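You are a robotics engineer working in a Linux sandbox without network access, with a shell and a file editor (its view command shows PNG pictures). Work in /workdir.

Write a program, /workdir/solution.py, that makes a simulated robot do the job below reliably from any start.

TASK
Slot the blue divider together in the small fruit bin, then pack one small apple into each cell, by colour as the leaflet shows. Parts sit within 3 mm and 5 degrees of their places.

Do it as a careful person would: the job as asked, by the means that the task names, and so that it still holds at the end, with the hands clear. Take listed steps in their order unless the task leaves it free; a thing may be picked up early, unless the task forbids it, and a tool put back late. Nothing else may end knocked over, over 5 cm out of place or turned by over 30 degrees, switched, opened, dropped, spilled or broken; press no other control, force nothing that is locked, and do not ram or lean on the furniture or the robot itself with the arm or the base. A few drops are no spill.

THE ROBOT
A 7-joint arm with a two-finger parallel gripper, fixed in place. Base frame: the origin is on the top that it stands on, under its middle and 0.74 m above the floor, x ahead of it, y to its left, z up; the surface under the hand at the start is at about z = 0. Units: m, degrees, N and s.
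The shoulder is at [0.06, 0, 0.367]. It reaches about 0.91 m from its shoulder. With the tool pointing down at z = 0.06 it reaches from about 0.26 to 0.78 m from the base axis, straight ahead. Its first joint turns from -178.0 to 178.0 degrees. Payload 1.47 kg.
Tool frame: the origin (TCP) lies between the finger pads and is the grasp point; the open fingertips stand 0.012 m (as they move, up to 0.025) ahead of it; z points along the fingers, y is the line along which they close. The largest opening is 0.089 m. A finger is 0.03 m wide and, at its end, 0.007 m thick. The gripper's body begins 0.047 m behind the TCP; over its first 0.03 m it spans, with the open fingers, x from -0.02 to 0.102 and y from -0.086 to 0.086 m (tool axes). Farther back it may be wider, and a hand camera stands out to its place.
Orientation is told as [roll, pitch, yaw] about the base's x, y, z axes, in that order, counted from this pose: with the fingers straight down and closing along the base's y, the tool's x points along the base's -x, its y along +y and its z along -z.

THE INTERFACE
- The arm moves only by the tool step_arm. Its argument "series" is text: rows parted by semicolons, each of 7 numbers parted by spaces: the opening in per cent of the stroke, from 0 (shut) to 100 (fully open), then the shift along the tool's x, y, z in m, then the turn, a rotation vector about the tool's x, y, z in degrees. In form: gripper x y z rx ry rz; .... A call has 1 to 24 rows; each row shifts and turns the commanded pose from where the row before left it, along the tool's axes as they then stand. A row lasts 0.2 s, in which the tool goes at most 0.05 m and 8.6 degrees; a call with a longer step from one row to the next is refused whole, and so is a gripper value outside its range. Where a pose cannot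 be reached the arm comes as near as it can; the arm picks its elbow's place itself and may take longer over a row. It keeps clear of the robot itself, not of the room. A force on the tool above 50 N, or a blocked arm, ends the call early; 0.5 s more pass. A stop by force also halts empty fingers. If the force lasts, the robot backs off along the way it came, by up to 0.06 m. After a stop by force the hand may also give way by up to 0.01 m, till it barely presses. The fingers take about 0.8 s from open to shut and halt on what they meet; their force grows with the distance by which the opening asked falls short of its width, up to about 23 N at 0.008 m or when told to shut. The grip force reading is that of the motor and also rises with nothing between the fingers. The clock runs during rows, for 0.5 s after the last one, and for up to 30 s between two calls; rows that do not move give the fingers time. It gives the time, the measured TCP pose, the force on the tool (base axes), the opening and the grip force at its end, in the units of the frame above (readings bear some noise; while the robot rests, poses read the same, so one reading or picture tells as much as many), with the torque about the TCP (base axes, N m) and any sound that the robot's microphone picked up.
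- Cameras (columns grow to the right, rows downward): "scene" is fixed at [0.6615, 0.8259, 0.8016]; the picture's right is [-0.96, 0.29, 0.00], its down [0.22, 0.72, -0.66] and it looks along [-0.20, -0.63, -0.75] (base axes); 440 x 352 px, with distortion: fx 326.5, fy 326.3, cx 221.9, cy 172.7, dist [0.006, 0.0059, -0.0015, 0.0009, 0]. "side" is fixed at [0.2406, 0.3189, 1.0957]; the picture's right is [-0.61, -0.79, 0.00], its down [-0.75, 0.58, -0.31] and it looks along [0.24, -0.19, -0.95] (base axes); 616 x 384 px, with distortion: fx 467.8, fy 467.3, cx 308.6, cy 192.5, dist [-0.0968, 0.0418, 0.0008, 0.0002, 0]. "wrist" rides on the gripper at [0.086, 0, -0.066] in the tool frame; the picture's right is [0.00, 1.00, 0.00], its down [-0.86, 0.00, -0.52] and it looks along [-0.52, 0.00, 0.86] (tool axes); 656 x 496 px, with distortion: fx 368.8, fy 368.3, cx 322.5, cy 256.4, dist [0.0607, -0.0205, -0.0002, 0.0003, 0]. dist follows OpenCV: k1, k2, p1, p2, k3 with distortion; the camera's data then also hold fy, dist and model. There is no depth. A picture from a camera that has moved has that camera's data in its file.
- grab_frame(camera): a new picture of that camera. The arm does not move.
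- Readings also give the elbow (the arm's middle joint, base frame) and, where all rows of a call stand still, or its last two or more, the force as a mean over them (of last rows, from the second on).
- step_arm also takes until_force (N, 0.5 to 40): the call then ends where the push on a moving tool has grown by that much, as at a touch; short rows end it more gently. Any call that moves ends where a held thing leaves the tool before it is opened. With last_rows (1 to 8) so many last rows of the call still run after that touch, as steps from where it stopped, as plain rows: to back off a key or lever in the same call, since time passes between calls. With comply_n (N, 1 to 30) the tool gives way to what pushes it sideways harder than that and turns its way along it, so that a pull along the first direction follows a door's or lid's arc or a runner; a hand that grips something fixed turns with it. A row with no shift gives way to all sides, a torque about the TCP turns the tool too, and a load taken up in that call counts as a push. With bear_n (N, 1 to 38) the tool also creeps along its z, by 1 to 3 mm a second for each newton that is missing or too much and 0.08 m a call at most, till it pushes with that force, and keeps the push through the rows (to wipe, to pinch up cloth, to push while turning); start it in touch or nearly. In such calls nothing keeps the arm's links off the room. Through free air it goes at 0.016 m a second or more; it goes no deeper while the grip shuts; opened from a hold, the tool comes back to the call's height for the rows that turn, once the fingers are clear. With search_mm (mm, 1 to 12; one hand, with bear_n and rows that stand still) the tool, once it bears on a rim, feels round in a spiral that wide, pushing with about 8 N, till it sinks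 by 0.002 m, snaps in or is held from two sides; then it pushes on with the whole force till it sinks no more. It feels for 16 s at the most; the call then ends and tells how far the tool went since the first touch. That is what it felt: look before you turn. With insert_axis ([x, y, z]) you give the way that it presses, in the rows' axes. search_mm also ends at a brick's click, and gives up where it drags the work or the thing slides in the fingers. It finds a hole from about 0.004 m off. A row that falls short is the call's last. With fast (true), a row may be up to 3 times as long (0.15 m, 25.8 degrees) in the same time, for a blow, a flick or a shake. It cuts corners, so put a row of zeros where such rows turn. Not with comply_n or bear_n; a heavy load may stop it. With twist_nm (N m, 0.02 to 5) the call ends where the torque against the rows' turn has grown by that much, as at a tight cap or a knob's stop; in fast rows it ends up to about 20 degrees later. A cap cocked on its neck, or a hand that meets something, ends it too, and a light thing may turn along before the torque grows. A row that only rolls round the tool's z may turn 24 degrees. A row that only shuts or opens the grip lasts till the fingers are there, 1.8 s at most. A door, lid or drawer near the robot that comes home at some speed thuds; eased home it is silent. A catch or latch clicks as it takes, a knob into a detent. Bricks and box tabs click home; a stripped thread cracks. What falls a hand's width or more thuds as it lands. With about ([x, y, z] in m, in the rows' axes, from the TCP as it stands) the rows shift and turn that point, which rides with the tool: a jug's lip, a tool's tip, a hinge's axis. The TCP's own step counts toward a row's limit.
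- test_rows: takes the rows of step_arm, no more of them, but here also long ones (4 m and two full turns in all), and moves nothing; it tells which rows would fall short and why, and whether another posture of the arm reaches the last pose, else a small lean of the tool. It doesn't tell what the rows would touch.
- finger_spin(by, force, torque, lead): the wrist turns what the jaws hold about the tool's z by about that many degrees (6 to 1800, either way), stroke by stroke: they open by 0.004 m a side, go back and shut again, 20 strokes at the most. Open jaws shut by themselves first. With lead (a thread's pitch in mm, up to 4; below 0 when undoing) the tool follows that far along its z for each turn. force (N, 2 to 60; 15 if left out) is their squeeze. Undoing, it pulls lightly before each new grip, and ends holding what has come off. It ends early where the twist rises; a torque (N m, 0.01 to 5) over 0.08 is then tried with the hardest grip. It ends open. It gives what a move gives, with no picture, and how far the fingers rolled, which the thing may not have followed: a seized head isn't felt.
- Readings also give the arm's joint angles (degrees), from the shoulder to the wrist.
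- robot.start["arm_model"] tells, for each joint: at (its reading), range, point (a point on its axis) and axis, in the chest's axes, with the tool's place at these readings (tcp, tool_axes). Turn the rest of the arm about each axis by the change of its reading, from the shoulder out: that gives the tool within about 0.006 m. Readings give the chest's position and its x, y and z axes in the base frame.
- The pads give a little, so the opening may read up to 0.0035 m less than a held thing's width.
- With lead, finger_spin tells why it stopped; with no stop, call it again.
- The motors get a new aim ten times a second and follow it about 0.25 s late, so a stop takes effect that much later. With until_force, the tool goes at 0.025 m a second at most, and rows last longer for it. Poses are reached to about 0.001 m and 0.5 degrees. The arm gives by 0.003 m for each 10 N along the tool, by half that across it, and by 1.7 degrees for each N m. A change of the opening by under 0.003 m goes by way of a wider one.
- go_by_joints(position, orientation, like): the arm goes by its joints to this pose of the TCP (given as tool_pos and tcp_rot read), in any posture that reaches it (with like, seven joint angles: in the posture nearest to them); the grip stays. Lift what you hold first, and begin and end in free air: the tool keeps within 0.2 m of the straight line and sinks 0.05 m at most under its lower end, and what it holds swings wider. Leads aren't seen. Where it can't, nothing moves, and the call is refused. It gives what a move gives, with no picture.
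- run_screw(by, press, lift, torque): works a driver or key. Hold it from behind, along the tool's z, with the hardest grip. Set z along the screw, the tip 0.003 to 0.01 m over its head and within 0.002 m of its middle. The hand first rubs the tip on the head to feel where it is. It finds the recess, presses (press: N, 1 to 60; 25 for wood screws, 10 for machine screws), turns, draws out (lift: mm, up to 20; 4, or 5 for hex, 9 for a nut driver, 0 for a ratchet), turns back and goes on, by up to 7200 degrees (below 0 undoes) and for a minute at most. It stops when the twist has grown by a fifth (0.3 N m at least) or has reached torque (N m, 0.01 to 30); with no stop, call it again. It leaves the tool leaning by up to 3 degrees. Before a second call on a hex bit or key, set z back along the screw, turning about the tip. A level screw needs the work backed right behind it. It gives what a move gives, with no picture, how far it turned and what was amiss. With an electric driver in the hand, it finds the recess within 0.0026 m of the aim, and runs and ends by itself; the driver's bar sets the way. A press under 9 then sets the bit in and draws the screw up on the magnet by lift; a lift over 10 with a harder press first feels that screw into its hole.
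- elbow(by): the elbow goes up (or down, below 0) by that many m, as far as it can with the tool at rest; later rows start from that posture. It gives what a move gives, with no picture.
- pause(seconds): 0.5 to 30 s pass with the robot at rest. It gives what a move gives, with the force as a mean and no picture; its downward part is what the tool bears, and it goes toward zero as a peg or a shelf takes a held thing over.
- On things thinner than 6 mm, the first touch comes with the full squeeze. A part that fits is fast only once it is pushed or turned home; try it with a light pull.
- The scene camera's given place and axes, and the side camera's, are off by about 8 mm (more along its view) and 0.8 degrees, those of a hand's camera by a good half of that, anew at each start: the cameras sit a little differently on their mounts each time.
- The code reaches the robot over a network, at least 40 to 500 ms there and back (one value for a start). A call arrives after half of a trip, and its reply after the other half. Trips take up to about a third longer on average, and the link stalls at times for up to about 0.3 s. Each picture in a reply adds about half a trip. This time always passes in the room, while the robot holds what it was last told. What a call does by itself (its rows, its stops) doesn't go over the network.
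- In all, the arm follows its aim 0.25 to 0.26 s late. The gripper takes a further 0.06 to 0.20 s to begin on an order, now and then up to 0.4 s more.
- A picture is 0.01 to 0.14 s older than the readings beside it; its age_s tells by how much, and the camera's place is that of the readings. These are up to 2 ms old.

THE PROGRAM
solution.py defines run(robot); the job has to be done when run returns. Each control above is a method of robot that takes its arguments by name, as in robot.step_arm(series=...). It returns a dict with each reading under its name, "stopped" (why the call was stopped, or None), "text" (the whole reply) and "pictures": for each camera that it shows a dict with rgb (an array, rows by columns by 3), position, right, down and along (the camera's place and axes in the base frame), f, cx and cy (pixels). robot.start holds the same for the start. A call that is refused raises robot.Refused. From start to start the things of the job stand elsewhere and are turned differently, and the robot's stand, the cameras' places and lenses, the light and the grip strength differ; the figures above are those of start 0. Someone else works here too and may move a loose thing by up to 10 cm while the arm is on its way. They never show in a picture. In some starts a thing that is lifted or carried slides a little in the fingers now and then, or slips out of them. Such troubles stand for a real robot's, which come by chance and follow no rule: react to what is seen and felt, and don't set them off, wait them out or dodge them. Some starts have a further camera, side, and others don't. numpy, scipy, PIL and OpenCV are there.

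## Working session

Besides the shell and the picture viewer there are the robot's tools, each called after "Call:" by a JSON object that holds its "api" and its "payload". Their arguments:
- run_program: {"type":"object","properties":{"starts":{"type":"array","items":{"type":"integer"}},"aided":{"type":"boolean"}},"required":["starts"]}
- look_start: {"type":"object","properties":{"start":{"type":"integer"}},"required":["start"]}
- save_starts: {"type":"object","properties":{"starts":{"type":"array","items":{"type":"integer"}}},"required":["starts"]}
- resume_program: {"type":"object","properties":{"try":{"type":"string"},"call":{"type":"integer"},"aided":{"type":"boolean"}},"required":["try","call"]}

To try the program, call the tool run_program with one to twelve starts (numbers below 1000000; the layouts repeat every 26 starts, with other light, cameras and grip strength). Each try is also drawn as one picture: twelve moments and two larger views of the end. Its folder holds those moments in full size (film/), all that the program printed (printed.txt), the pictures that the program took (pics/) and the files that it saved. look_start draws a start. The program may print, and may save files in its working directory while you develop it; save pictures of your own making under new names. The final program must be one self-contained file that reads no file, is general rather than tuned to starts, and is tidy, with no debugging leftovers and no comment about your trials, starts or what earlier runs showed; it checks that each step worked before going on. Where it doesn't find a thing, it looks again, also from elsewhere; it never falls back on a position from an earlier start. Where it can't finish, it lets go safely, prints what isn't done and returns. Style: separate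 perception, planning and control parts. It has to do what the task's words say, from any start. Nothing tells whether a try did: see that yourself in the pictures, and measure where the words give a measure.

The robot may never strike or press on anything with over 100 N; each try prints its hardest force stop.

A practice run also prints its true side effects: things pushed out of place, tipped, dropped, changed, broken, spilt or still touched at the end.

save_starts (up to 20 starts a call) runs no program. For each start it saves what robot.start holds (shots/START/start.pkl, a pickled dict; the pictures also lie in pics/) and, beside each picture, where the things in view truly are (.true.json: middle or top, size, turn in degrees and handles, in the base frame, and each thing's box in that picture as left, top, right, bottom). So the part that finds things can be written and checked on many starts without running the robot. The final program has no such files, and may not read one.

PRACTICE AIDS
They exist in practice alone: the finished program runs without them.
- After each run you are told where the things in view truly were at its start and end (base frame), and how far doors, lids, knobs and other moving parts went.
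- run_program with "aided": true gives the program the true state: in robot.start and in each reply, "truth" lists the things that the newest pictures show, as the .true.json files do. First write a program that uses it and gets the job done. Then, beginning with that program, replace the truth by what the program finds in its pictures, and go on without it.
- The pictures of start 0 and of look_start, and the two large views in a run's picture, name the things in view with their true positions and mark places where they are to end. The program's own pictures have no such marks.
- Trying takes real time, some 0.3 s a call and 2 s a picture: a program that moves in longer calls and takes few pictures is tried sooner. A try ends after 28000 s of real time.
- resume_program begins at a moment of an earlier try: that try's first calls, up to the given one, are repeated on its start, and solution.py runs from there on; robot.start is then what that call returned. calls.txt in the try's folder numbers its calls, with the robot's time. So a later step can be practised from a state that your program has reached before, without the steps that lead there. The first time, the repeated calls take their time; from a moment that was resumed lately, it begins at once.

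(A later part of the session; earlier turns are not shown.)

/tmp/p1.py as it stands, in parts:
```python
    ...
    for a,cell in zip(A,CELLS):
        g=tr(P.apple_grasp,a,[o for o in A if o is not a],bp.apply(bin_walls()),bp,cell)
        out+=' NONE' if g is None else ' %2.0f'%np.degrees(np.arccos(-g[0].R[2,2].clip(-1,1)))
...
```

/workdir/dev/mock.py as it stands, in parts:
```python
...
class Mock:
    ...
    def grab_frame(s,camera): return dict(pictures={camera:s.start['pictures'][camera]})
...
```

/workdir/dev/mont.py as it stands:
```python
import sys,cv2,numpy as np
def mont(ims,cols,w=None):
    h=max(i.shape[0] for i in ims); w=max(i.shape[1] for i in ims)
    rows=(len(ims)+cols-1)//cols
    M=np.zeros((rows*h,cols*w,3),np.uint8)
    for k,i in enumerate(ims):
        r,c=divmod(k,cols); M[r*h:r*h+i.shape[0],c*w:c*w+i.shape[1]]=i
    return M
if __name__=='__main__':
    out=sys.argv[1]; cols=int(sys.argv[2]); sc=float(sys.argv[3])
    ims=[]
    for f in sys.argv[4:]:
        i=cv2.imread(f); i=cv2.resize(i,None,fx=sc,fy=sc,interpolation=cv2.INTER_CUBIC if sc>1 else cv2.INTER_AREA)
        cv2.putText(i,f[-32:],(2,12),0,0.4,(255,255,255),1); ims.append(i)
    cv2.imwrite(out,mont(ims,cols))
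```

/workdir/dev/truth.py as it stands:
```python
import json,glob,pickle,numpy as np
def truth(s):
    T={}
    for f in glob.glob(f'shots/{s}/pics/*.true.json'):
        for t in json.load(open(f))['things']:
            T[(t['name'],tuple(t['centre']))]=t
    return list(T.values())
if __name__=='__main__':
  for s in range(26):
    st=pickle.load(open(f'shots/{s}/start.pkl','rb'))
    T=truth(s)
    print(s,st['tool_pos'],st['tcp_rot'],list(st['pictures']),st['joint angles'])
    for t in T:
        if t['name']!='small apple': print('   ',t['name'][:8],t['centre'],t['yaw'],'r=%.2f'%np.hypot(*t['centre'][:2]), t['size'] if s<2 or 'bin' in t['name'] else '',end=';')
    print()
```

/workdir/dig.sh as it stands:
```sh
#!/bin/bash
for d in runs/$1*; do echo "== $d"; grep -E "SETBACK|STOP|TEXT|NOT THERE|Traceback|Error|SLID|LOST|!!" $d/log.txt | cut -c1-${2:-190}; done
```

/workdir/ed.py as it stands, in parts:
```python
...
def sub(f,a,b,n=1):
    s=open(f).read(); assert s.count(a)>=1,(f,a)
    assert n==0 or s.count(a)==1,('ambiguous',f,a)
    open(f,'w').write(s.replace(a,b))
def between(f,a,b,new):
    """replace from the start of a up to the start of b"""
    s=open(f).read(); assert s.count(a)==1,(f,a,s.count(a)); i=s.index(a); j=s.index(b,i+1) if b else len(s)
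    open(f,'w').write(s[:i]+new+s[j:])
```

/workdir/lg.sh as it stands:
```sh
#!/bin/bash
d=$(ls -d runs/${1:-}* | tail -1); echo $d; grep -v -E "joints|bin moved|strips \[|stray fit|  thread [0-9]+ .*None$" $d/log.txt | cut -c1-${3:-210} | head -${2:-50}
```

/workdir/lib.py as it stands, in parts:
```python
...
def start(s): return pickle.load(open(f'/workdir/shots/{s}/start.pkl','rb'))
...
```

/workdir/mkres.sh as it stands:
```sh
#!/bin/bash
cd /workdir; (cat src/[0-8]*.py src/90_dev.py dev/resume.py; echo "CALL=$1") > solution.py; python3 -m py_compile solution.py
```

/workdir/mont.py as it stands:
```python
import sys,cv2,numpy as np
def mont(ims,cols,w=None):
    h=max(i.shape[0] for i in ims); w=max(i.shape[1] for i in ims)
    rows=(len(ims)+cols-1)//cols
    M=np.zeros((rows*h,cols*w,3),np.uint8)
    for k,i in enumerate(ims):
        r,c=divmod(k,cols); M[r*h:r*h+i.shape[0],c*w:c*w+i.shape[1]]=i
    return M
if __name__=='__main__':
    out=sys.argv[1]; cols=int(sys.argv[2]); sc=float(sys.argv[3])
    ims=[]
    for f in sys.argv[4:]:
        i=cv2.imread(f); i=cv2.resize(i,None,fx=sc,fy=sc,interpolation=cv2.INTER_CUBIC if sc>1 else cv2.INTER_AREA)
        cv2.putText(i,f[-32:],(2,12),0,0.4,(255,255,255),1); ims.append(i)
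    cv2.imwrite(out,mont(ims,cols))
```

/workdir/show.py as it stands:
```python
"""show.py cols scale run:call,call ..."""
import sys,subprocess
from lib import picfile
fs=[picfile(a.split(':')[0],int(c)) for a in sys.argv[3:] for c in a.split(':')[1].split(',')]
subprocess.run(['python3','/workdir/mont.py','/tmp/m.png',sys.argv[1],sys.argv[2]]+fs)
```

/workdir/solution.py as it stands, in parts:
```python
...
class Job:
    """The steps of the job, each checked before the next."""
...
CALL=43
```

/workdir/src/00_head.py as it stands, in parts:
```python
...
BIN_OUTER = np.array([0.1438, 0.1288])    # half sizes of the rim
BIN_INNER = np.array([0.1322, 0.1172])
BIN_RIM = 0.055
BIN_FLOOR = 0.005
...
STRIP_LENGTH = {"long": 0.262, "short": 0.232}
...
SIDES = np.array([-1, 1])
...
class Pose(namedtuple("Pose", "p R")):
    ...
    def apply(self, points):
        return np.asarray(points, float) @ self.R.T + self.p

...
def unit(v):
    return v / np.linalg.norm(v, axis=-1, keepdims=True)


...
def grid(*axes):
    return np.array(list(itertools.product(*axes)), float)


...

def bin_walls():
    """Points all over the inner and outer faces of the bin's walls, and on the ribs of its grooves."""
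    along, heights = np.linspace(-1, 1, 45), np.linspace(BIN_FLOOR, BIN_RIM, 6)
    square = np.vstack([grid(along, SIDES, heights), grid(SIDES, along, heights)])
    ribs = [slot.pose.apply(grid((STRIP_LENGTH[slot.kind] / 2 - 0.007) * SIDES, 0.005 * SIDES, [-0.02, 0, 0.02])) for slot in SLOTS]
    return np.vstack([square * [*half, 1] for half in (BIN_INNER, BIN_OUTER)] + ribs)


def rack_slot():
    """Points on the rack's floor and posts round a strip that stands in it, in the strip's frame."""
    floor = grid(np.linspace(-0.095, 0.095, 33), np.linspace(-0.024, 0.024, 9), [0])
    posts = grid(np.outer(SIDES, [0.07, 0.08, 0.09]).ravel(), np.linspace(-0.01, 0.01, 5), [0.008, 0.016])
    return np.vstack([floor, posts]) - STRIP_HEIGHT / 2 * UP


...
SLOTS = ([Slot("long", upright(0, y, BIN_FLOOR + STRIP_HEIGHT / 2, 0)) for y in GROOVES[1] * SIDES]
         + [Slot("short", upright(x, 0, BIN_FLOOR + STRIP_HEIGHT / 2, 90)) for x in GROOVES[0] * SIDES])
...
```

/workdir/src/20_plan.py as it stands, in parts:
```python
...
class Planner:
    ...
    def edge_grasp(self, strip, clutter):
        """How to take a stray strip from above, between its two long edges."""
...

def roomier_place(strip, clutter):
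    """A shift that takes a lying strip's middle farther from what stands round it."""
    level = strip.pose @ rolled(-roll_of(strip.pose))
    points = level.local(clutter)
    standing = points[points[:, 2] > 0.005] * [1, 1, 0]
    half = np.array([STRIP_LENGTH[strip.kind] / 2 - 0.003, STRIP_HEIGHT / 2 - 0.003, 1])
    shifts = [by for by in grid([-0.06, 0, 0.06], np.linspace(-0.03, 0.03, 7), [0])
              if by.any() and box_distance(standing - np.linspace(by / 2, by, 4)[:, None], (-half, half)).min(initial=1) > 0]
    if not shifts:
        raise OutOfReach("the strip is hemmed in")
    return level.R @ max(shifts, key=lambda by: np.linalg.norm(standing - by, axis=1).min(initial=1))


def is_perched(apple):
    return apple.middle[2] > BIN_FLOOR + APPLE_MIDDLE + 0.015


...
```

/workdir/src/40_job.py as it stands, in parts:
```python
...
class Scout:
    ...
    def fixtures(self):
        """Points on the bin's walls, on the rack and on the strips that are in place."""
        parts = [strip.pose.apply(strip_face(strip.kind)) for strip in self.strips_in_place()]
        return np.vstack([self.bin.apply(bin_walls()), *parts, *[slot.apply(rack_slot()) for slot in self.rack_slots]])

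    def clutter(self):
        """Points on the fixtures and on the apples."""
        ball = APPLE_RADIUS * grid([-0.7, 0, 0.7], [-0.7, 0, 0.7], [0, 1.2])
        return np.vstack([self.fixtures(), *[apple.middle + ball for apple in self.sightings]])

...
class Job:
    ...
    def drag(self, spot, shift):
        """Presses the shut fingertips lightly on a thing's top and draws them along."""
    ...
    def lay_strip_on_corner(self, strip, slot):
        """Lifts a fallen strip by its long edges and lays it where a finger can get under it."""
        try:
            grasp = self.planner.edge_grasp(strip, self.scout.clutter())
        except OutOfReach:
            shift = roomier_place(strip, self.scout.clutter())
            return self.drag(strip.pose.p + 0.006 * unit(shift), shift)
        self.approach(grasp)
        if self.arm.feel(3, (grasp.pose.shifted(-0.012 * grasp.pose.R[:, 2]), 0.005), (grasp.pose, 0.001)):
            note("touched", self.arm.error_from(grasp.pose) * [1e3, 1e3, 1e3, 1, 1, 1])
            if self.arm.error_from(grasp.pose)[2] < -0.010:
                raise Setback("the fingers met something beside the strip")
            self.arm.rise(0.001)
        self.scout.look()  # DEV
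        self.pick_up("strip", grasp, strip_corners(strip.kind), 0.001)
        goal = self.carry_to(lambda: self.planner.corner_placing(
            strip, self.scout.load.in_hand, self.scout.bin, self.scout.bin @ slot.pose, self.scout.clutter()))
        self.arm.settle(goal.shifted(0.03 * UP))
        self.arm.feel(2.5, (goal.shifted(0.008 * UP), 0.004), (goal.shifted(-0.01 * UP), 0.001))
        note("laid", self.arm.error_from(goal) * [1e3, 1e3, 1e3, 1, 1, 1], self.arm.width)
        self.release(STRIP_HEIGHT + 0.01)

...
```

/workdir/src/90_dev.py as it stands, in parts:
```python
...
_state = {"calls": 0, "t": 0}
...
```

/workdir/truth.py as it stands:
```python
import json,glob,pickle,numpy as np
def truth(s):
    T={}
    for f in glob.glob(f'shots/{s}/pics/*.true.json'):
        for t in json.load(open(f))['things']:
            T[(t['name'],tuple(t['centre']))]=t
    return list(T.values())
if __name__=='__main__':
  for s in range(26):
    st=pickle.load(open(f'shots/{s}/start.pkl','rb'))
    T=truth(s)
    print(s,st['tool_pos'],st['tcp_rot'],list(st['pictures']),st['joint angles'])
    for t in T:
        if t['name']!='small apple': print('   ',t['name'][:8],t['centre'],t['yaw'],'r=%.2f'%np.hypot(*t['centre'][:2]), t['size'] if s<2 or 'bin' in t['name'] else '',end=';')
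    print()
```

```bash
cd /workdir && ./lg.sh 028 70 200; grep -E "stray fit" runs/028*/log.txt | head -20 | cut -c1-200; ls runs/028*/pics | head -60
```

```text
runs/028_start52063
[66 122s] bin [0.3572 0.2849 0.0001] 5.744756768617043 [-0.0032 -0.0016 -0.0008 -0.1115 -0.2443  0.6733] leaflet [0.3614 0.5649 0.    ] ryrygyryr ['red', 'yellow', 'green']
[68 125s] resume with 0 done
[84 151s]   stray truth [0.365, 0.217, 0.007] 7.0 90 err [-0.6792  0.2261  0.8101] roll 89.7256946727077
[90 166s] touched [ 0.0397  0.5844 -9.5671 -0.0996 -0.1716  0.1526]
[92 168s]   truth in hand [-0.0007 -0.0009  0.0247] tilt 90
[94 172s] SETBACK the fingers missed the strip
[106 191s]   stray truth [0.367, 0.196, 0.007] 6.0 90 err [-0.4877  0.4203  0.4156] roll 90.63864326406771
[110 206s] !! DRAG [ 0.7091 -0.0871 -1.0152  0.1998 -0.1003 -0.1723] [-0.002   0.0199 -0.    ]
[123 228s]   stray truth [0.367, 0.196, 0.007] 6.0 90 err [-0.6702  0.085   0.6239] roll 89.18503013553283
[127 242s] !! DRAG [-0.5014  0.155  -0.6936 -0.1996 -0.2004  0.2349] [-0.002   0.0199  0.    ]
[141 266s]   stray truth [0.367, 0.196, 0.007] 6.0 90 err [-0.6728 -0.0669  0.3074] roll 89.2918664817159
[146 281s] !! DRAG [ 0.1294 -0.2507 -0.6365 -0.0999  0.1001 -0.0711] [-0.002   0.0199  0.    ]
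[160 305s]   stray truth [0.367, 0.196, 0.007] 6.0 90 err [-0.5214  0.1858  0.1704] roll 89.61030413508465
[166 322s] !! DRAG [ 0.2291  0.2254 -0.987   0.1001 -0.2     0.0348] [-0.002   0.0199 -0.    ]
[179 344s]   stray truth [0.367, 0.196, 0.007] 6.0 90 err [-0.629  -0.1467  0.1797] roll 89.3454383729603
[183 357s] !! DRAG [ 0.4202  0.5518 -0.6554 -0.1001 -0.0999 -0.1673] [-0.002   0.0199  0.    ]
[196 379s]   stray truth [0.367, 0.197, 0.007] 6.0 90 err [-0.5165 -0.0063  0.8397] roll 89.60969280224268
[201 394s] !! DRAG [ 0.6906  0.3008 -0.5991 -0.1001 -0.1999 -0.0578] [-0.002   0.0199  0.    ]
[214 415s]   stray truth [0.367, 0.197, 0.007] 6.0 90 err [-0.6542  0.1058  0.6722] roll 89.9370413701951
[220 431s] !! DRAG [-0.5815  0.4272 -0.9068  0.2    -0.0001 -0.0654] [-0.002   0.0199 -0.    ]
[233 453s]   stray truth [0.367, 0.197, 0.007] 6.0 90 err [-0.5993 -0.2693  0.3286] roll 89.89261682658685
[237 467s] !! DRAG [-0.0189  0.3625 -0.6312  0.2001  0.0999 -0.0685] [-0.002   0.0199  0.    ]
[250 489s]   stray truth [0.367, 0.197, 0.007] 6.0 90 err [-0.5221  0.2647  0.2099] roll 89.80944515051175
[256 505s] !! DRAG [ 0.0899  0.0072 -0.9651  0.1001  0.0999 -0.0658] [-0.002   0.0199 -0.    ]
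[258 511s] Traceback (most recent call last):
  File "solution.py", line 2148, in run
    job.do()
    ~~~~~~^^
  File "solution.py", line 1819, in do
    self.build_divider()
    ~~~~~~~~~~~~~~~~~~^^
  File "solution.py", line 2221, in _build_on
    _build(self)
    ~~~~~~^^^^^^
  File "solution.py", line 1912, in build_divider
    raise Unfinished("a %s strip could not be set into its grooves" % slot.kind)
<run_path>.Unfinished: a long strip could not be set into its grooves

[84 151s]   stray fit long [0.3644 0.2161 0.0068] -173.0 pitch -0.0 roll 89.7 [0.2609 0.4137 1.149 ]
[106 191s]   stray fit long [0.3666 0.1955 0.0066] 5.7 pitch 0.1 roll 89.4 [0.1799 0.3624 0.9428]
[123 228s]   stray fit long [0.3664 0.1953 0.0069] -174.3 pitch -0.0 roll 89.2 [0.1979 0.3664 0.9121]
[141 266s]   stray fit long [0.3664 0.1956 0.0071] -174.3 pitch -0.0 roll 89.3 [0.1827 0.3725 1.3044]
[160 305s]   stray fit long [0.3665 0.1958 0.0068] -174.3 pitch 0.0 roll 89.6 [0.1426 0.3328 1.0546]
[179 344s]   stray fit long [0.3664 0.1958 0.0071] -174.3 pitch 0.0 roll 89.3 [0.1921 0.3429 0.6188]
[196 379s]   stray fit long [0.3666 0.1961 0.007 ] -174.3 pitch -0.0 roll 89.6 [0.1891 0.3468 1.9356]
[214 415s]   stray fit long [0.3664 0.1963 0.0069] -174.3 pitch 0.0 roll 89.9 [0.2043 0.4158 0.7655]
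[233 453s]   stray fit long [0.3664 0.1966 0.0073] -174.3 pitch -0.0 roll 89.9 [0.2301 0.4223 0.8359]
[250 489s]   stray fit long [0.3665 0.1967 0.0067] -174.3 pitch -0.0 roll 89.8 [0.2039 0.3933 1.0476]
056_scene.json
056_scene.png
061_wrist.json
061_wrist.png
063_wrist.json
063_wrist.png
067_wrist.json
067_wrist.png
069_wrist.json
069_wrist.png
072_wrist.json
072_wrist.png
074_wrist.json
074_wrist.png
078_wrist.json
078_wrist.png
080_wrist.json
080_wrist.png
083_wrist.json
083_wrist.png
085_wrist.json
085_wrist.png
087_wrist.json
087_wrist.png
090_wrist.json
090_wrist.png
093_wrist.json
093_wrist.png
097_wrist.json
097_wrist.png
099_wrist.json
099_wrist.png
102_wrist.json
102_wrist.png
104_wrist.json
104_wrist.png
114_wrist.json
114_wrist.png
120_wrist.json
120_wrist.png
122_wrist.json
122_wrist.png
124_wrist.json
124_wrist.png
126_wrist.json
126_wrist.png
130_wrist.json
130_wrist.png
140_wrist.json
140_wrist.png
142_wrist.json
142_wrist.png
144_wrist.json
144_wrist.png
148_wrist.json
148_wrist.png
150_wrist.json
150_wrist.png
159_wrist.json
159_wrist.png
```

```bash
cd /workdir && python3 show.py 3 0.7 028_start52063:80,90,93,102,114,122 && echo ok; sed -n 80,115p runs/028*/calls.txt | cut -c1-200
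```

```text
ok
80 143.8 s grab_frame
81 146.7 s step_arm
82 147.1 s grab_frame
83 150.6 s step_arm
84 151.0 s grab_frame
85 157.7 s step_arm
86 159.2 s step_arm
87 160.5 s step_arm
88 161.8 s step_arm
89 165.0 s step_arm
90 166.2 s step_arm
91 167.5 s step_arm
92 167.9 s grab_frame
93 170.2 s step_arm
94 172.1 s step_arm
95 175.2 s step_arm
96 177.4 s step_arm
97 177.8 s grab_frame
98 179.7 s step_arm
99 180.1 s grab_frame
100 182.4 s step_arm
101 182.8 s grab_frame
102 185.4 s step_arm
103 185.8 s grab_frame
104 189.4 s step_arm
105 191.0 s go_by_joints
106 191.4 s grab_frame
107 198.0 s step_arm
108 199.8 s step_arm
109 204.4 s step_arm
110 205.8 s step_arm
111 208.6 s step_arm
112 211.7 s step_arm
113 213.7 s step_arm
114 214.1 s grab_frame
115 215.9 s step_arm
```

View /tmp/m.png

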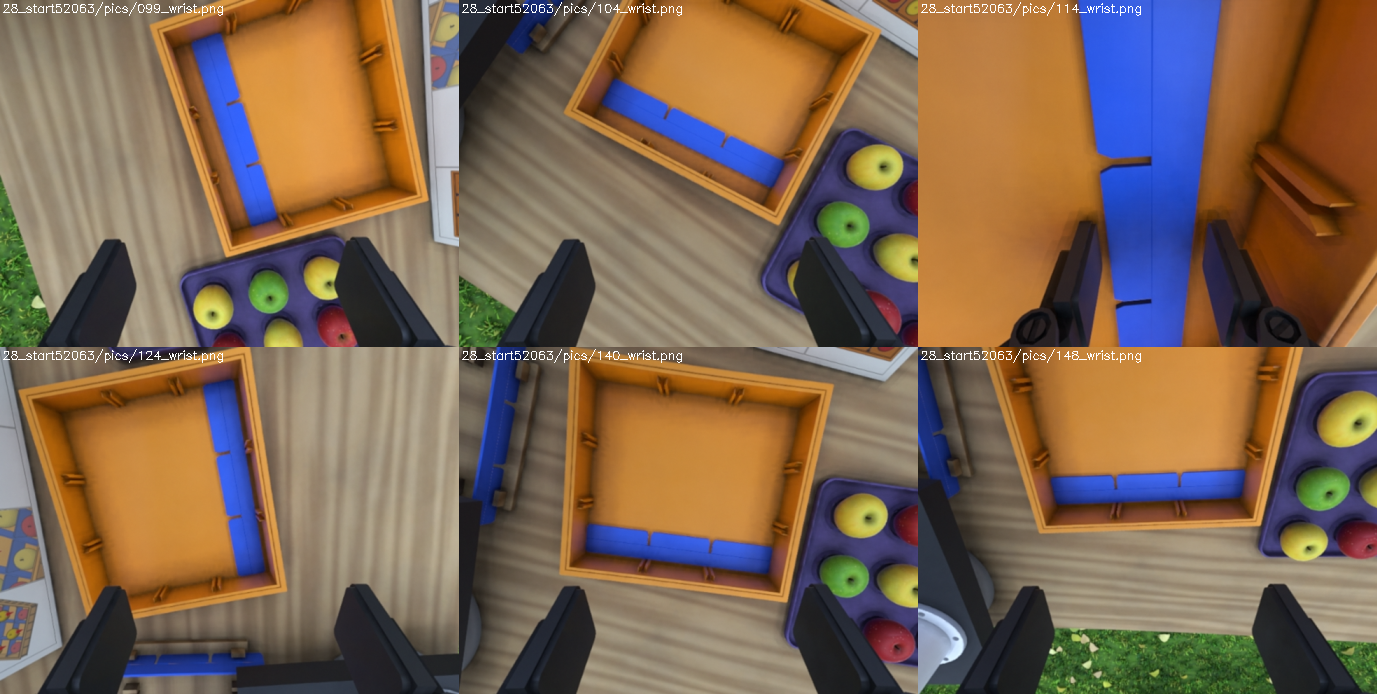

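```bash
cd /workdir && cat ed.py; python3 - <<'E'
import json, numpy as np
j=json.load(open('runs/028_start52063/pics/114_wrist.json'))
r=np.array(j['right']); print('camera right (tool y):',r,'lean across',np.degrees(np.arcsin(r[2])))
E
```

```text
H,S,P,M,J=['/workdir/src/%s.py'%x for x in('00_head','10_see','20_plan','30_move','40_job')]
def sub(f,a,b,n=1):
    s=open(f).read(); assert s.count(a)>=1,(f,a)
    assert n==0 or s.count(a)==1,('ambiguous',f,a)
    open(f,'w').write(s.replace(a,b))
def between(f,a,b,new):
    """replace from the start of a up to the start of b"""
    s=open(f).read(); assert s.count(a)==1,(f,a,s.count(a)); i=s.index(a); j=s.index(b,i+1) if b else len(s)
    open(f,'w').write(s[:i]+new+s[j:])
camera right (tool y): [ 0.1195 -0.9888  0.0894] lean across 5.129090480275253
```

```bash
cd /workdir && python3 - <<'E'
from ed import *
between(H,'def bin_walls():','def rack_slot():','''def bin_surface():
    """Points all over the bin's floor, the inner and outer faces of its walls and the ribs of its grooves."""
    along, heights = np.linspace(-1, 1, 45), np.linspace(BIN_FLOOR, BIN_RIM, 6)
    floor = grid(along * BIN_INNER[0], along * BIN_INNER[1], [BIN_FLOOR])
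    square = np.vstack([grid(along, SIDES, heights), grid(SIDES, along, heights)])
    ribs = [slot.pose.apply(grid((STRIP_LENGTH[slot.kind] / 2 - 0.007) * SIDES, 0.005 * SIDES, [-0.02, 0, 0.02]))
            for slot in SLOTS]
    return np.vstack([floor, square * [*BIN_INNER, 1], square * [*BIN_OUTER, 1], *ribs])


''')
sub(J,'bin_walls()','bin_surface()')
sub(J,"Points on the bin's walls, on the rack","Points on the bin, on the rack")
between(P,'def roomier_place','def is_perched','')
sub(J,'''        try:
            grasp = self.planner.edge_grasp(strip, self.scout.clutter())
        except OutOfReach:
            shift = roomier_place(strip, self.scout.clutter())
            return self.drag(strip.pose.p + 0.006 * unit(shift), shift)
''','''        grasp = self.planner.edge_grasp(strip, self.scout.clutter())
''')
E
grep -n "bin_walls" src/*.py dev/*.py /tmp/p1.py; ./mkres.sh 43
```

```text
/tmp/p1.py:30:        g=tr(P.apple_grasp,a,[o for o in A if o is not a],bp.apply(bin_walls()),bp,cell)
```

Call:
{"api": "resume_program", "payload": {"try": "027_start52063", "call": 43, "aided": true}}

```text
start 52063: the program ran to its end; ended at 296 s after 116 calls; force stops 0; side effects: none; picture: runs/029_start52063/film.png
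truly, at the start (base frame, m): small fruit bin middle [0.357, 0.285, 0.028], turned 6.0 degrees; long divider strip middle [-0.042, 0.303, 0.03], turned 86.0 degrees; short divider strip middle [0.012, 0.3, 0.03], turned 86.0 degrees; long divider strip middle [0.066, 0.296, 0.03], turned 86.0 degrees; short divider strip middle [0.12, 0.293, 0.03], turned 86.0 degrees; small apple middle [0.591, 0.137, 0.03], turned -175.0 degrees; small apple middle [0.671, 0.145, 0.029], turned -108.0 degrees; small apple middle [0.75, 0.151, 0.029], turned -41.0 degrees; small apple middle [0.584, 0.217, 0.029], turned 26.0 degrees; small apple middle [0.664, 0.223, 0.03], turned 93.0 degrees; small apple middle [0.744, 0.229, 0.029], turned 160.0 degrees; small apple middle [0.578, 0.297, 0.03], turned -133.0 degrees; small apple middle [0.658, 0.305, 0.029], turned -66.0 degrees; small apple middle [0.737, 0.31, 0.03], turned 1.0 degrees; packing leaflet middle [0.361, 0.566, 0.133], turned -1.0 degrees; strip rack middle [0.039, 0.298, 0.012], turned -4.0 degrees
truly, at the end (base frame, m): small fruit bin middle [0.357, 0.285, 0.028], turned 6.0 degrees; long divider strip middle [-0.042, 0.303, 0.03], turned 86.0 degrees; short divider strip middle [0.012, 0.3, 0.03], turned 86.0 degrees; long divider strip middle [0.361, 0.246, 0.025], turned 6.0 degrees; short divider strip middle [0.12, 0.292, 0.03], turned 86.0 degrees; small apple middle [0.591, 0.137, 0.03], turned -175.0 degrees; small apple middle [0.671, 0.145, 0.029], turned -108.0 degrees; small apple middle [0.75, 0.151, 0.029], turned -41.0 degrees; small apple middle [0.584, 0.217, 0.029], turned 26.0 degrees; small apple middle [0.664, 0.223, 0.03], turned 93.0 degrees; small apple middle [0.744, 0.229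, 0.029], turned 160.0 degrees; small apple middle [0.578, 0.297, 0.03], turned -133.0 degrees; small apple middle [0.658, 0.305, 0.029], turned -66.0 degrees; small apple middle [0.737, 0.31, 0.03], turned 1.0 degrees; packing leaflet middle [0.361, 0.566, 0.133], turned -1.0 degrees; apple tray middle [0.664, 0.224, 0.007], turned 5.0 degrees
The divider is in and the apples are packed.
```

```bash
cd /workdir && ./lg.sh 029 40 200
```

```text
runs/029_start52063
[66 121s] bin [0.3573 0.2848 0.0001] 5.7827706940864205 [-0.003  -0.0019 -0.0009 -0.1269 -0.2552  0.6218] leaflet [0.3612 0.5649 0.    ] ryrygyryr ['red', 'yellow', 'green']
[68 125s] resume with 0 done
[84 151s]   stray truth [0.365, 0.217, 0.007] 7.0 90 err [-0.7998 -0.3307  0.5473] roll 90.06499480531157
[90 168s] touched [-0.0185 -0.1492 -5.9433  0.2001  0.3044 -0.0263]
[92 169s]   truth in hand [-0.0002 -0.0008  0.0234] tilt 90
[93 171s] gripped strip 0.0396 [-0.7283 -0.     23.2689] polar [35.4173  0.3733  0.0234 28.3431 -0.0454 -0.0841]
[94 171s]   truth in hand [-0.0002  0.0002  0.0236] tilt 90
[96 176s]   truth in hand [-0.0003 -0.      0.0242] tilt 90
[98 180s]   truth in hand [-0.0004 -0.0004  0.0245] tilt 90
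[102 189s] laid [ 0.183  -1.0041 -1.9697  0.0999  0.1001  0.0896] 0.0396
[115 209s]   stray truth [0.274, 0.199, 0.058] -39.0 90 err [ 0.4555 -0.1083  0.6197] roll 90.76364385572256
[122 222s] gripped strip 0.0035 [ 0.2843  0.     21.2203] polar [43.1644  0.3052  0.0813 82.2061 -7.4074 55.2696]
[123 222s]   truth in hand [-0.      0.0007  0.0299] tilt 60
[125 227s]   truth in hand [ 0.0001 -0.0001  0.0287] tilt 56
[127 232s]   truth in hand [ 0.0003 -0.0007  0.0299] tilt 1
[131 240s] on rim [-0.5919  0.2169 -9.041  -0.1    -0.3    -0.0093]
[138 250s]   truth in hand [-0.0006 -0.0003  0.0198] tilt 0
[151 279s] inserted [0.1238 0.1967 1.659  0.     0.     0.091 ]
[152 279s]   truth in hand [-0.0002 -0.0001  0.0197] tilt 0
[158 294s] pressed 0.0 -0.6
```

```bash
cd /workdir && sed -i 's/bin_walls/bin_surface/' /tmp/p1.py && cat > dev/resume_apples.py <<'E'

# ---- dev harness: carry on from a state in which the divider is in ----
def _no_build(self):
    self.scout.filled_slots = list(SLOTS)


Job.build_divider = _no_build
_run3 = run


def run(robot):
    _state["calls"] = CALL
    robot.start["pictures"].setdefault("scene", robot.grab_frame(camera="scene")["pictures"]["scene"]); _state["calls"] += 1
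    _run3(robot)
E
cat > mkresa.sh <<'E'
#!/bin/bash
cd /workdir; (cat src/[0-8]*.py src/90_dev.py dev/resume_apples.py; echo "CALL=$1") > solution.py; python3 -m py_compile solution.py
E
chmod +x mkresa.sh; ./mkresa.sh 448; grep -n -A3 "DROP" runs/027_start52057/log.txt runs/027_start52077/log.txt | cut -c1-200; sed -n 444,452p runs/027_start52057/calls.txt;  sed -n 388,395p runs/027_start52077/calls.txt
```

```text
runs/027_start52057/log.txt:79:[148 271s] !! DROP at [ 0.4551 -0.003   0.1538] share 0.77
runs/027_start52057/log.txt-80-[150 275s] SETBACK the arm stopped: dropped on purpose
runs/027_start52057/log.txt-81-[152 278s]   joints [ 37.5153  -9.6899 -42.2692   0.4371 -44.0787  -1.3889  31.4405]
runs/027_start52057/log.txt-82-[154 280s] bin moved [0.109  0.1049 0.    ] -0.01
--
runs/027_start52057/log.txt:175:[326 583s] !! DROP at [ 0.6008 -0.1277  0.1517] share 0.8
runs/027_start52057/log.txt-176-[328 586s] SETBACK the arm stopped: dropped on purpose
runs/027_start52057/log.txt-177-[330 590s]   joints [ 5.9604 -0.4908 -7.8505  0.1654 -9.886   0.3217  6.7212]
runs/027_start52057/log.txt-178-[331 590s] bin moved [-0.0424  0.1067  0.    ] 0.02
--
runs/027_start52057/log.txt:234:[446 778s] !! DROP at [ 0.5498 -0.1263  0.1417] share 0.32
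runs/027_start52057/log.txt-235-[448 781s] SETBACK the arm stopped: dropped on purpose
runs/027_start52057/log.txt-236-[450 784s]   joints [ 4.44   -0.6805 -5.1573  0.318  -5.3236 -0.3375  3.7284]
runs/027_start52057/log.txt-237-[451 784s] bin moved [-0.1021 -0.1267  0.    ] 0.0
--
runs/027_start52077/log.txt:60:[114 188s] !! DROP at [0.1584 0.3656 0.1525] share 0.44
runs/027_start52077/log.txt-61-[116 190s] SETBACK the arm stopped: dropped on purpose
runs/027_start52077/log.txt-62-[118 194s]   joints [ 6.9561 -0.4785 -7.7208 -0.0907 -8.4414  1.1631  6.5007]
runs/027_start52077/log.txt-63-[119 194s] bin moved [-0.1892  0.5964  0.    ] -0.02
--
runs/027_start52077/log.txt:162:[308 482s] !! DROP at [0.4159 0.3771 0.1565] share 0.67
runs/027_start52077/log.txt-163-[310 486s] SETBACK the arm stopped: dropped on purpose
runs/027_start52077/log.txt-164-[312 488s]   joints [-24.036   -1.898   23.0994   1.463    5.2006  -2.286   -3.9409]
runs/027_start52077/log.txt-165-[314 490s] bin moved [-0.2676  0.2343  0.    ] 0.01
--
runs/027_start52077/log.txt:206:[390 604s] !! DROP at [0.4024 0.3458 0.1507] share 0.74
runs/027_start52077/log.txt-207-[392 607s] SETBACK the arm stopped: dropped on purpose
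runs/027_start52077/log.txt-208-[394 610s]   joints [-21.0595  -2.172   25.1269  -0.9803  28.9643   1.7115 -20.3914]
runs/027_start52077/log.txt-209-[396 611s] bin moved [-0.2315  0.2828  0.    ] -0.02
444 775.4 s step_arm
445 775.6 s grab_frame
446 777.6 s step_arm
447 779.0 s step_arm
448 780.8 s step_arm
449 781.7 s step_arm
450 784.0 s step_arm
451 784.3 s grab_frame
452 787.5 s step_arm
388 602.0 s step_arm
389 602.0 s grab_frame
390 604.1 s step_arm
391 605.5 s step_arm
392 607.1 s step_arm
393 607.9 s step_arm
394 609.7 s step_arm
395 611.1 s go_by_joints
```

Call:
{"api": "resume_program", "payload": {"try": "027_start52057", "call": 449, "aided": true}}

```text
start 52057: the program ran to its end; ended at 1261 s after 281 calls; force stops 1, the hardest at 69 N; side effects: none; picture: runs/030_start52057/film.png
truly, at the start (base frame, m): small fruit bin middle [0.444, -0.044, 0.028], turned -60.0 degrees; long divider strip middle [0.235, 0.299, 0.03], turned 44.0 degrees; short divider strip middle [0.273, 0.26, 0.03], turned 44.0 degrees; long divider strip middle [0.31, 0.221, 0.03], turned 44.0 degrees; short divider strip middle [0.348, 0.182, 0.03], turned 44.0 degrees; small apple middle [0.592, -0.244, 0.03], turned 118.0 degrees; small apple middle [0.63, -0.315, 0.029], turned -175.0 degrees; small apple middle [0.668, -0.384, 0.029], turned -108.0 degrees; small apple middle [0.662, -0.206, 0.029], turned -41.0 degrees; small apple middle [0.7, -0.277, 0.03], turned 26.0 degrees; small apple middle [0.737, -0.348, 0.029], turned 93.0 degrees; small apple middle [0.734, -0.169, 0.03], turned 160.0 degrees; small apple middle [0.772, -0.239, 0.029], turned -133.0 degrees; small apple middle [0.808, -0.31, 0.03], turned -66.0 degrees
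truly, at the end (base frame, m): small fruit bin middle [0.445, -0.042, 0.028], turned -60.0 degrees; long divider strip middle [0.478, -0.021, 0.025], turned -60.0 degrees; short divider strip middle [0.422, -0.003, 0.025], turned 30.0 degrees; long divider strip middle [0.411, -0.061, 0.025], turned -60.0 degrees; short divider strip middle [0.467, -0.079, 0.025], turned 30.0 degrees; small apple middle [0.398, 0.037, 0.035], turned 58.0 degrees; small apple middle [0.332, -0.006, 0.03], turned -180.0 degrees; small apple middle [0.422, -0.157, 0.03], turned -83.0 degrees; small apple middle [0.443, -0.041, 0.03], turned -25.0 degrees; small apple middle [0.511, -0.002, 0.031], turned 57.0 degrees; small apple middle [0.556, -0.079, 0.028], turned -115.0 degrees; small apple middle [0.376, -0.082, 0.031], turned 81.0 degrees; small apple middle [0.469, 0.075, 0.03], turned -123.0 degrees; small apple middle [0.49, -0.117, 0.031], turned -15.0 degrees; strip rack middle [0.292, 0.24, 0.012], turned -46.0 degrees; packing leaflet middle [0.694, 0.145, 0.133], turned -44.0 degrees
The divider is in and the apples are packed.
```

```bash
cd /workdir && ./lg.sh 030 70 230
```

```text
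runs/030_start52057
[475 828s] bin [ 0.4454 -0.0427  0.0001] -59.50628929160329 [-0.0012  0.0057  0.0022 -0.4435  0.1744  0.048 ] leaflet [0.6945 0.1433 0.    ] ryrygyryr ['red', 'yellow', 'green']
[477 831s] packed y(1, 1)[-12.3  10.8] r(-1, 1)[-1.2  0.9] r(-1, -1)[-1.4 -1.3] r(1, -1)[ 0.9 -1. ]
[479 834s] close (1, 1) [-10.6085   8.8936   0.    ] apple-truth [ 0.8026 -1.3611 -4.408 ]
[481 836s] close (-1, 1) [-0.6097  0.8878  0.    ] apple-truth [-0.7262 -0.6858  0.592 ]
[483 839s] close (-1, -1) [-0.1743  0.0094  0.    ] apple-truth [-0.3811 -0.0624  0.592 ]
[485 841s] close (1, -1) [ 0.4565 -0.1661  0.    ] apple-truth [ 0.4908 -2.0485  0.592 ]
[491 853s] gripped apple 0.0537 [ 6.1547  0.     12.908 ] polar [ -8.0798   0.5039   0.0436 -78.5686   0.       0.    ]
[492 853s]   truth in hand [ 0.0066 -0.0009  0.0085] tilt 137
[494 857s]   truth in hand [ 0.0063 -0.0013  0.0085] tilt 137
[496 860s]   truth in hand [ 0.0067 -0.0012  0.0082] tilt 137
[499 868s] set down (-1, 0) [ 0.4303 -0.0509  0.1    -0.0999  0.1001 -0.1111] 0.0537 widest 0.058400000000000014 wrist -25.296547022915206
[502 872s] settled [-0.3251 -0.1475 -0.4    -0.0003 -0.3    -0.1112]
[507 880s] packed y(-1, 0)[-2.1 -0.3] r(-1, 1)[-1.3  0.9] r(-1, -1)[-1.3 -1.6] r(1, -1)[ 0.7 -1.1]
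[510 884s] close (-1, 0) [0.2663 1.6326 0.    ] apple-truth [ 2.6421 -0.7449 -4.408 ]
[514 893s] gripped apple 0.0526 [-0.5536  0.     13.808 ] polar [5.8917 0.3435 0.0436 5.4483 0.     0.    ]
[515 893s]   truth in hand [-0.0032 -0.0013  0.0094] tilt 137
[517 897s]   truth in hand [-0.0032 -0.0016  0.0092] tilt 137
[519 900s]   truth in hand [-0.0033 -0.0018  0.0091] tilt 137
[522 908s] set down (-1, 0) [ 0.314   0.5934 -0.3    -0.     -0.1    -0.0566] 0.0526 widest 0.06587578971483671 wrist -59.54483031574932
[524 910s] settled [-0.6889 -0.1577 -0.4     0.      0.     -0.0566]
[528 916s] packed y(-1, 0)[-0.4 -2.7] r(-1, 1)[-1.3  0.8] r(-1, -1)[-1.2 -1.3] r(1, -1)[ 0.6 -0.7]
[530 919s] close (-1, 0) [-0.8327 -1.8362  0.    ] apple-truth [ 1.1022  2.6507 -4.408 ]
[535 929s] gripped apple 0.0527 [ 0.3437  0.     14.008 ] polar [  5.8516   0.3399   0.0436 -54.58     0.       0.    ]
[536 929s]   truth in hand [-0.0021 -0.0013  0.0096] tilt 137
[538 933s]   truth in hand [-0.0019 -0.0014  0.0096] tilt 137
[540 936s]   truth in hand [-0.0024 -0.0011  0.0092] tilt 137
[544 946s] set down (-1, 0) [0.174  0.4778 0.2    0.1    0.0003 0.3315] 0.0527 widest 0.06563508917094907 wrist 10.43156428824227
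[547 949s] settled [-0.3961 -0.3796  0.3     0.1    -0.0001 -0.1685]
[551 955s] packed y(-1, 0)[-2.7 -1.2] r(-1, 1)[-1.2  0.7] r(1, -1)[ 0.7 -1. ] r(-1, -1)[-1.3 -1.5]
[553 959s] close (-1, 0) [-0.7445  0.6068  0.    ] apple-truth [ 2.332  -1.4831 -4.408 ]
[555 962s] apple red [ 0.5989 -0.1578  0.0296]
[559 968s]   there? [ 3.0527 -5.7986  0.    ]
[561 973s] gripped apple 0.0529 [-1.1042  0.     11.308 ] polar [-16.3182   0.5615   0.0426  53.6818   0.       0.    ]
[562 973s]   truth in hand [-0.0047  0.0015  0.0179] tilt 74
[564 977s]   truth in hand [-0.005   0.0019  0.0183] tilt 74
[566 980s]   truth in hand [-0.0043  0.0022  0.0173] tilt 74
[570 989s] set down (1, 1) [-0.7415  0.349  -4.1     0.      0.     -0.2531] 0.0529 widest 0.06577413147808842 wrist -4.364032734737407
[571 990s] settled [ 0.0481  0.1858 -3.9     0.0003 -0.1     0.3469]
[576 998s] packed y(-1, 0)[-2.6 -1.1] r(1, 1)[-0.5 -1.6] r(-1, 1)[-1.3  0.8] r(1, -1)[ 0.4 -0.9] r(-1, -1)[-1.3 -1.5]
[579 1002s] close (1, 1) [ 0.0441 -3.475   0.    ] apple-truth [-0.7807 -0.8128  2.592 ]
[584 1012s] gripped apple 0.0536 [ 0.0137  0.     13.108 ] polar [-9.1736  0.5006  0.0436 -9.6231  0.      0.    ]
[585 1012s]   truth in hand [-0.0001  0.0009  0.0157] tilt 75
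[587 1016s]   truth in hand [0.0004 0.0007 0.0154] tilt 75
[589 1018s]   truth in hand [0.0004 0.0009 0.0157] tilt 74
[593 1027s] set down (1, 1) [ 0.3349  0.1613  0.1     0.0998 -0.4    -0.0502] 0.0536 widest 0.06522500007138793 wrist -4.367055212566811
[596 1030s] settled [-0.7017 -0.2578 -0.6    -0.0999  0.3    -0.0503]
[600 1037s] packed y(-1, 0)[-2.8 -1.1] r(1, 1)[ 0.3 -1. ] r(-1, 1)[-1.2  0.8] r(1, -1)[ 0.7 -0.9] r(-1, -1)[-1.4 -1.5]
[603 1041s] close (1, 1) [ 0.793  -0.4191  0.    ] apple-truth [1.3419 0.2016 2.592 ]
[605 1044s] apple yellow [ 0.7336 -0.1686  0.0296]
[609 1049s]   there? [-0.4249  0.4792  0.    ]
[611 1054s] gripped apple 0.053 [-0.3435  0.     13.508 ] polar [-14.0545   0.6944   0.0426  -4.0545   0.       0.    ]
[612 1054s]   truth in hand [ 0.0003 -0.0002  0.0131] tilt 0
[614 1059s]   truth in hand [-0.     -0.0004  0.0135] tilt 0
[616 1062s]   truth in hand [-0.0002 -0.0006  0.0131] tilt 0
[619 1070s] set down (0, -1) [-0.172  -0.0123  0.     -0.0001 -0.2    -0.0422] 0.053 widest 0.06452586610707406 wrist -4.803185951562
[620 1071s] settled [ 0.5672 -0.4408 -0.8    -0.0001 -0.2    -0.0422]
[624 1077s] packed y(-1, 0)[-2.7 -0.9] y(0, -1)[-0.8 -0.1] r(1, 1)[ 0.5 -0.6] r(-1, 1)[-1.2  0.8] r(1, -1)[ 0.7 -0.9] r(-1, -1)[-1.3 -1.5]
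[627 1082s] close (0, -1) [-0.6363  1.475   0.    ] apple-truth [ 0.3276  0.1024 -0.408 ]
[632 1092s] gripped apple 0.051 [ 0.34   0.    12.608] polar [-14.35     0.3276   0.0436 -84.8      0.       0.    ]
[633 1092s]   truth in hand [0.0001 0.0003 0.0122] tilt 0
[635 1096s]   truth in hand [-0.0001 -0.0002  0.0121] tilt 0
[637 1100s]   truth in hand [-0.0003 -0.0003  0.0131] tilt 0
[641 1109s] set down (0, -1) [ 0.1807 -0.4738 -0.1    -0.2999 -0.2001  0.0495] 0.051 widest 0.06557311923257916 wrist -4.804956939789918
[642 1110s] settled [-0.6571 -0.0286 -0.2    -0.1997 -0.2003  0.1496]
[646 1117s] packed y(0, -1)[-0.2 -0.9] y(-1, 0)[-2.9 -0.8] r(1, 1)[ 0.6 -0.7] r(1, -1)[ 0.6 -1.1] r(-1, 1)[-1.2  0.8] r(-1, -1)[-1.5 -1.5]
[649 1122s] close (0, -1) [ 0.076  -0.9956  0.    ] apple-truth [ 0.4708  0.2517 -0.408 ]
[652 1126s] apple yellow [ 0.7006 -0.2769  0.0296]
[656 1133s]   there? [-0.3201  0.0822  0.    ]
[658 1138s] gripped apple 0.0532 [ 0.823  0.    13.708] polar [-23.3763   0.6979   0.0426  16.6237   0.       0.    ]
[659 1138s]   truth in hand [0.0004 0.0012 0.0133] tilt 0
```

```bash
cd /workdir && ./dig.sh 030 250; grep -n -i -E "force|stop" runs/030*/calls.txt | head; grep -c . runs/030*/calls.txt; sed -n 445,480p runs/030*/calls.txt; ls runs/030*/ runs/030*/film
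```

```text
== runs/030_start52057
730
445 778.3 s grab_frame
446 780.4 s step_arm
447 781.8 s step_arm
448 783.6 s step_arm
449 784.5 s step_arm
450 784.8 s grab_frame
451 787.2 s step_arm
452 789.5 s go_by_joints
453 791.5 s step_arm
454 791.7 s grab_frame
455 798.1 s step_arm
456 800.0 s step_arm
457 800.3 s grab_frame
458 800.9 s grab_frame
459 802.9 s step_arm
460 803.2 s grab_frame
461 806.6 s step_arm
462 808.2 s go_by_joints
463 808.4 s grab_frame
464 810.5 s step_arm
465 810.7 s grab_frame
466 813.1 s step_arm
467 813.4 s grab_frame
468 815.6 s step_arm
469 815.9 s grab_frame
470 821.7 s step_arm
471 822.9 s step_arm
472 823.1 s grab_frame
473 825.3 s step_arm
474 825.6 s grab_frame
475 828.0 s step_arm
476 828.2 s grab_frame
477 831.1 s step_arm
478 831.3 s grab_frame
479 833.9 s step_arm
480 834.2 s grab_frame
runs/030_start52057/:
calls.txt
film
film.png
log.txt
pics
printed.txt
solution.py

runs/030_start52057/film:
00_0s.png
01_50s.png
02_86s.png
03_142s.png
04_222s.png
05_313s.png
06_480s.png
07_628s.png
08_780s.png
09_891s.png
10_1042s.png
11_1261s.png
```

```bash
cd /workdir && ./mkresa.sh 393
```

```text
(no output)
```

Call:
{"api": "resume_program", "payload": {"try": "027_start52077", "call": 393, "aided": true}}

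```text
start 52077: the program ran to its end; ended at 1327 s after 505 calls; force stops 0; side effects: none; picture: runs/031_start52077/film.png
truly, at the start (base frame, m): small fruit bin middle [0.351, 0.28, 0.028], turned -83.0 degrees; long divider strip middle [-0.031, 0.304, 0.03], turned 113.0 degrees; short divider strip middle [0.019, 0.325, 0.03], turned 113.0 degrees; long divider strip middle [0.069, 0.346, 0.03], turned 113.0 degrees; short divider strip middle [0.119, 0.367, 0.03], turned 113.0 degrees; small apple middle [0.571, 0.221, 0.03], turned -180.0 degrees; small apple middle [0.651, 0.222, 0.029], turned -113.0 degrees; small apple middle [0.73, 0.223, 0.029], turned -46.0 degrees; small apple middle [0.57, 0.301, 0.029], turned 21.0 degrees; small apple middle [0.65, 0.301, 0.03], turned 88.0 degrees; small apple middle [0.841, 0.178, 0.025], turned 122.0 degrees; small apple middle [0.57, 0.381, 0.03], turned -138.0 degrees; small apple middle [0.65, 0.382, 0.029], turned -71.0 degrees; small apple middle [0.729, 0.382, 0.03], turned -4.0 degrees
truly, at the end (base frame, m): small fruit bin middle [0.352, 0.278, 0.028], turned -83.0 degrees; long divider strip middle [0.314, 0.274, 0.025], turned 97.0 degrees; short divider strip middle [0.185, 0.368, 0.002], turned 95.0 degrees; long divider strip middle [0.391, 0.283, 0.025], turned 97.0 degrees; short divider strip middle [0.357, 0.235, 0.025], turned 7.0 degrees; small apple middle [0.43, 0.288, 0.03], turned 128.0 degrees; small apple middle [0.263, 0.358, 0.03], turned -91.0 degrees; small apple middle [0.417, 0.375, 0.029], turned -152.0 degrees; small apple middle [0.351, 0.277, 0.03], turned 33.0 degrees; small apple middle [0.273, 0.268, 0.031], turned 110.0 degrees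; small apple middle [0.442, 0.199, 0.03], turned 135.0 degrees; small apple middle [0.341, 0.366, 0.031], turned 137.0 degrees; small apple middle [0.285, 0.183, 0.03], turned -58.0 degrees; small apple middle [0.363, 0.191, 0.031], turned -171.0 degrees; strip rack middle [0.036, 0.332, 0.012], turned 23.0 degrees; apple tray middle [0.65, 0.301, 0.007], turned 0.0 degrees
The divider is in and the apples are packed.
```

```bash
cd /workdir && ./lg.sh 031 200 200 | grep -v -E "truth in hand|settled|there\?" | head -50
```

```text
runs/031_start52077
[416 642s] bin [0.3517 0.2785 0.0002] -83.02153527803206 [-0.0023 -0.0003 -0.0011 -0.4379  0.2259 -0.3311] leaflet [0.4656 0.583  0.    ] ryrygyryr ['red', 'yellow', 'green']
[418 645s] packed y(0, 1)[ 6.  -8.1] r(-1, 1)[-15.7  12.5] r(1, 1)[2.1 2.3] r(-1, -1)[-1.1 -1.1] r(1, -1)[ 0.8 -0.1]
[420 647s] close (0, 1) [ 5.1519 -6.719  -0.    ] apple-truth [ 1.492  -0.0663  0.6677]
[422 649s] close (-1, 1) [-15.7356  12.4663  -0.    ] apple-truth [-0.7317 -1.258   0.6677]
[424 651s] close (1, 1) [-0.0784  1.6257 -0.    ] apple-truth [-0.1284  0.3922  0.6677]
[426 654s] close (-1, -1) [-0.4321 -0.6715 -0.    ] apple-truth [-0.5549 -2.0783  0.6677]
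[428 656s] close (1, -1) [-0.7801 -0.0177 -0.    ] apple-truth [-0.4852 -1.1458  0.6677]
[433 667s] gripped apple 0.0547 [-8.8997  0.     12.9323] polar [37.9181  0.4684  0.0437 -9.0547  0.      0.    ]
[442 681s] set down (0, 1) [-0.7451 -0.2487 -0.1     0.1    -0.0002 -0.2273] 0.0543 widest 0.05759999999999999 wrist 30.394568082264755
[447 688s] closer look at (0, 1)
[449 690s] packed r(-1, -1)[-1.1 -1. ] y(0, 1)[0.8 2.6] r(-1, 1)[-14.3  12.5] r(1, 1)[2.1 2.1] r(1, -1)[ 1.1 -0. ]
[451 691s] close (0, 1) [0.3485 2.3532 0.    ] apple-truth [ 2.4594 -1.0566  0.6677]
[453 693s] close (-1, 1) [-14.2789  12.4761  -0.    ] apple-truth [-0.8679 -2.5593  0.6677]
[456 696s] close (1, 1) [-0.1947  2.0012 -0.    ] apple-truth [-0.3356 -0.3194  0.6677]
[462 706s] gripped apple 0.0535 [ 1.6283  0.     13.0323] polar [37.8141  0.4681  0.0437 70.9143  0.      0.    ]
[471 720s] set down (0, 1) [-0.1084  0.466  -0.1    -0.     -0.1    -0.0003] 0.0535 widest 0.06257283049662038 wrist -4.0442959164743115
[477 728s] closer look at (0, 1)
[479 730s] packed r(-1, -1)[-1.1 -1.2] y(0, 1)[ 3.  -3.3] r(-1, 1)[-14.2  12.6] r(1, 1)[1.8 2.3] r(1, -1)[ 1.  -0.1]
[482 734s] close (0, 1) [ 3.1291 -3.0566  0.    ] apple-truth [ 0.7662 -0.6529  0.6677]
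[485 737s] close (-1, 1) [-16.7099  12.2014  -0.    ] apple-truth [-1.1629  0.6366  0.6677]
[488 741s] close (1, 1) [ 0.4772  1.8425 -0.    ] apple-truth [-0.0122 -0.1813  0.6677]
[493 752s] gripped apple 0.0501 [-0.2029  0.     13.9323] polar [  37.8408    0.4658    0.0437 -109.0975    0.        0.    ]
[502 767s] set down (0, 1) [-0.2395  0.1403 -0.     -0.1001  0.2     0.0385] 0.0501 widest 0.06536306991129476 wrist -9.011732953267028
[510 777s] closer look at (0, 1)
[512 779s] packed r(-1, -1)[-1.2 -1.3] y(0, 1)[ 0.7 -0. ] r(-1, 1)[-16.   12.7] r(1, 1)[1.9 2.2] r(1, -1)[ 0.9 -0.1]
[514 781s] close (0, 1) [ 0.6347 -0.0748 -0.    ] apple-truth [-0.4812 -2.1237  0.6677]
[516 782s] close (-1, 1) [-16.0466  12.6741  -0.    ] apple-truth [-0.5006 -0.2718  0.6677]
[518 784s] close (1, 1) [ 0.0673  1.5111 -0.    ] apple-truth [-0.3123 -0.1236  0.6677]
[531 808s] !! DRAG [-0.7187 -0.8764  2.9677  0.1     0.2     0.0252] [-0.0213 -0.0349  0.    ]
[533 815s] SETBACK the fingers met something beside the apple
[537 819s] closer look at (0, 1)
[540 822s] packed y(0, 1)[ 0.9 -0.6] r(-1, 1)[-15.    5.9] r(1, 1)[1.8 2.2] r(1, -1)[ 0.7 -0.2] r(-1, -1)[-1.1 -1.2]
[542 824s] close (-1, 1) [-15.0441   6.3247  -0.    ] apple-truth [ 0.4437 -2.2176  0.6677]
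[544 826s] close (1, 1) [-0.1231  1.5828 -0.    ] apple-truth [-0.1817 -0.115   0.6677]
[557 851s] !! DRAG [ 0.0871 -0.3133  4.4677 -0.1     0.0003 -0.2876] [-0.0089 -0.0314  0.    ]
[559 857s] SETBACK the fingers met something beside the apple
[562 860s] closer look at (0, 1)
[565 863s] packed r(-1, 1)[-4.6  1.5] y(0, 1)[ 1.1 -0.8] r(1, 1)[1.7 2.1] r(1, -1)[0.9 0.1] r(-1, -1)[-1.1 -1.1]
[567 865s] close (-1, 1) [-6.4858  1.3378 -0.    ] apple-truth [-1.6152  0.6155  1.6677]
[569 867s] close (1, 1) [-0.0093  1.1936 -0.    ] apple-truth [-0.608   0.665   0.6677]
[574 876s] gripped apple 0.0549 [ 1.5054  0.     13.8323] polar [46.4003  0.5206  0.0437 -0.5413  0.      0.    ]
[583 891s] set down (-1, 1) [-0.2528  0.6147 -0.2     0.1    -0.1     0.0417] 0.0549 widest 0.06531389000084892 wrist 74.48116522887449
[589 899s] closer look at (0, 1)
[591 900s] packed r(-1, -1)[-1.2 -1.2] y(0, 1)[ 2.4 -0.6] r(1, 1)[1.5 1.9] r(-1, 1)[ 3.  -0.4] r(1, -1)[ 0.8 -0.3]
[593 902s] close (0, 1) [1.143  0.0089 0.    ] apple-truth [-0.4922 -2.0974  0.6677]
[595 904s] close (-1, 1) [ 2.3075  0.433  -0.    ] apple-truth [1.3609 0.547  1.6677]
[601 915s] gripped apple 0.0521 [-0.0412  0.     13.0323] polar [46.1089  0.5183  0.0437 -0.8492  0.      0.    ]
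[611 929s] set down (-1, 1) [-0.1214  0.3112  0.2    -0.3999 -0.2002  0.0573] 0.0521 widest 0.06528807514973842 wrist 4.378016712693807
[617 937s] closer look at (0, 1)
```

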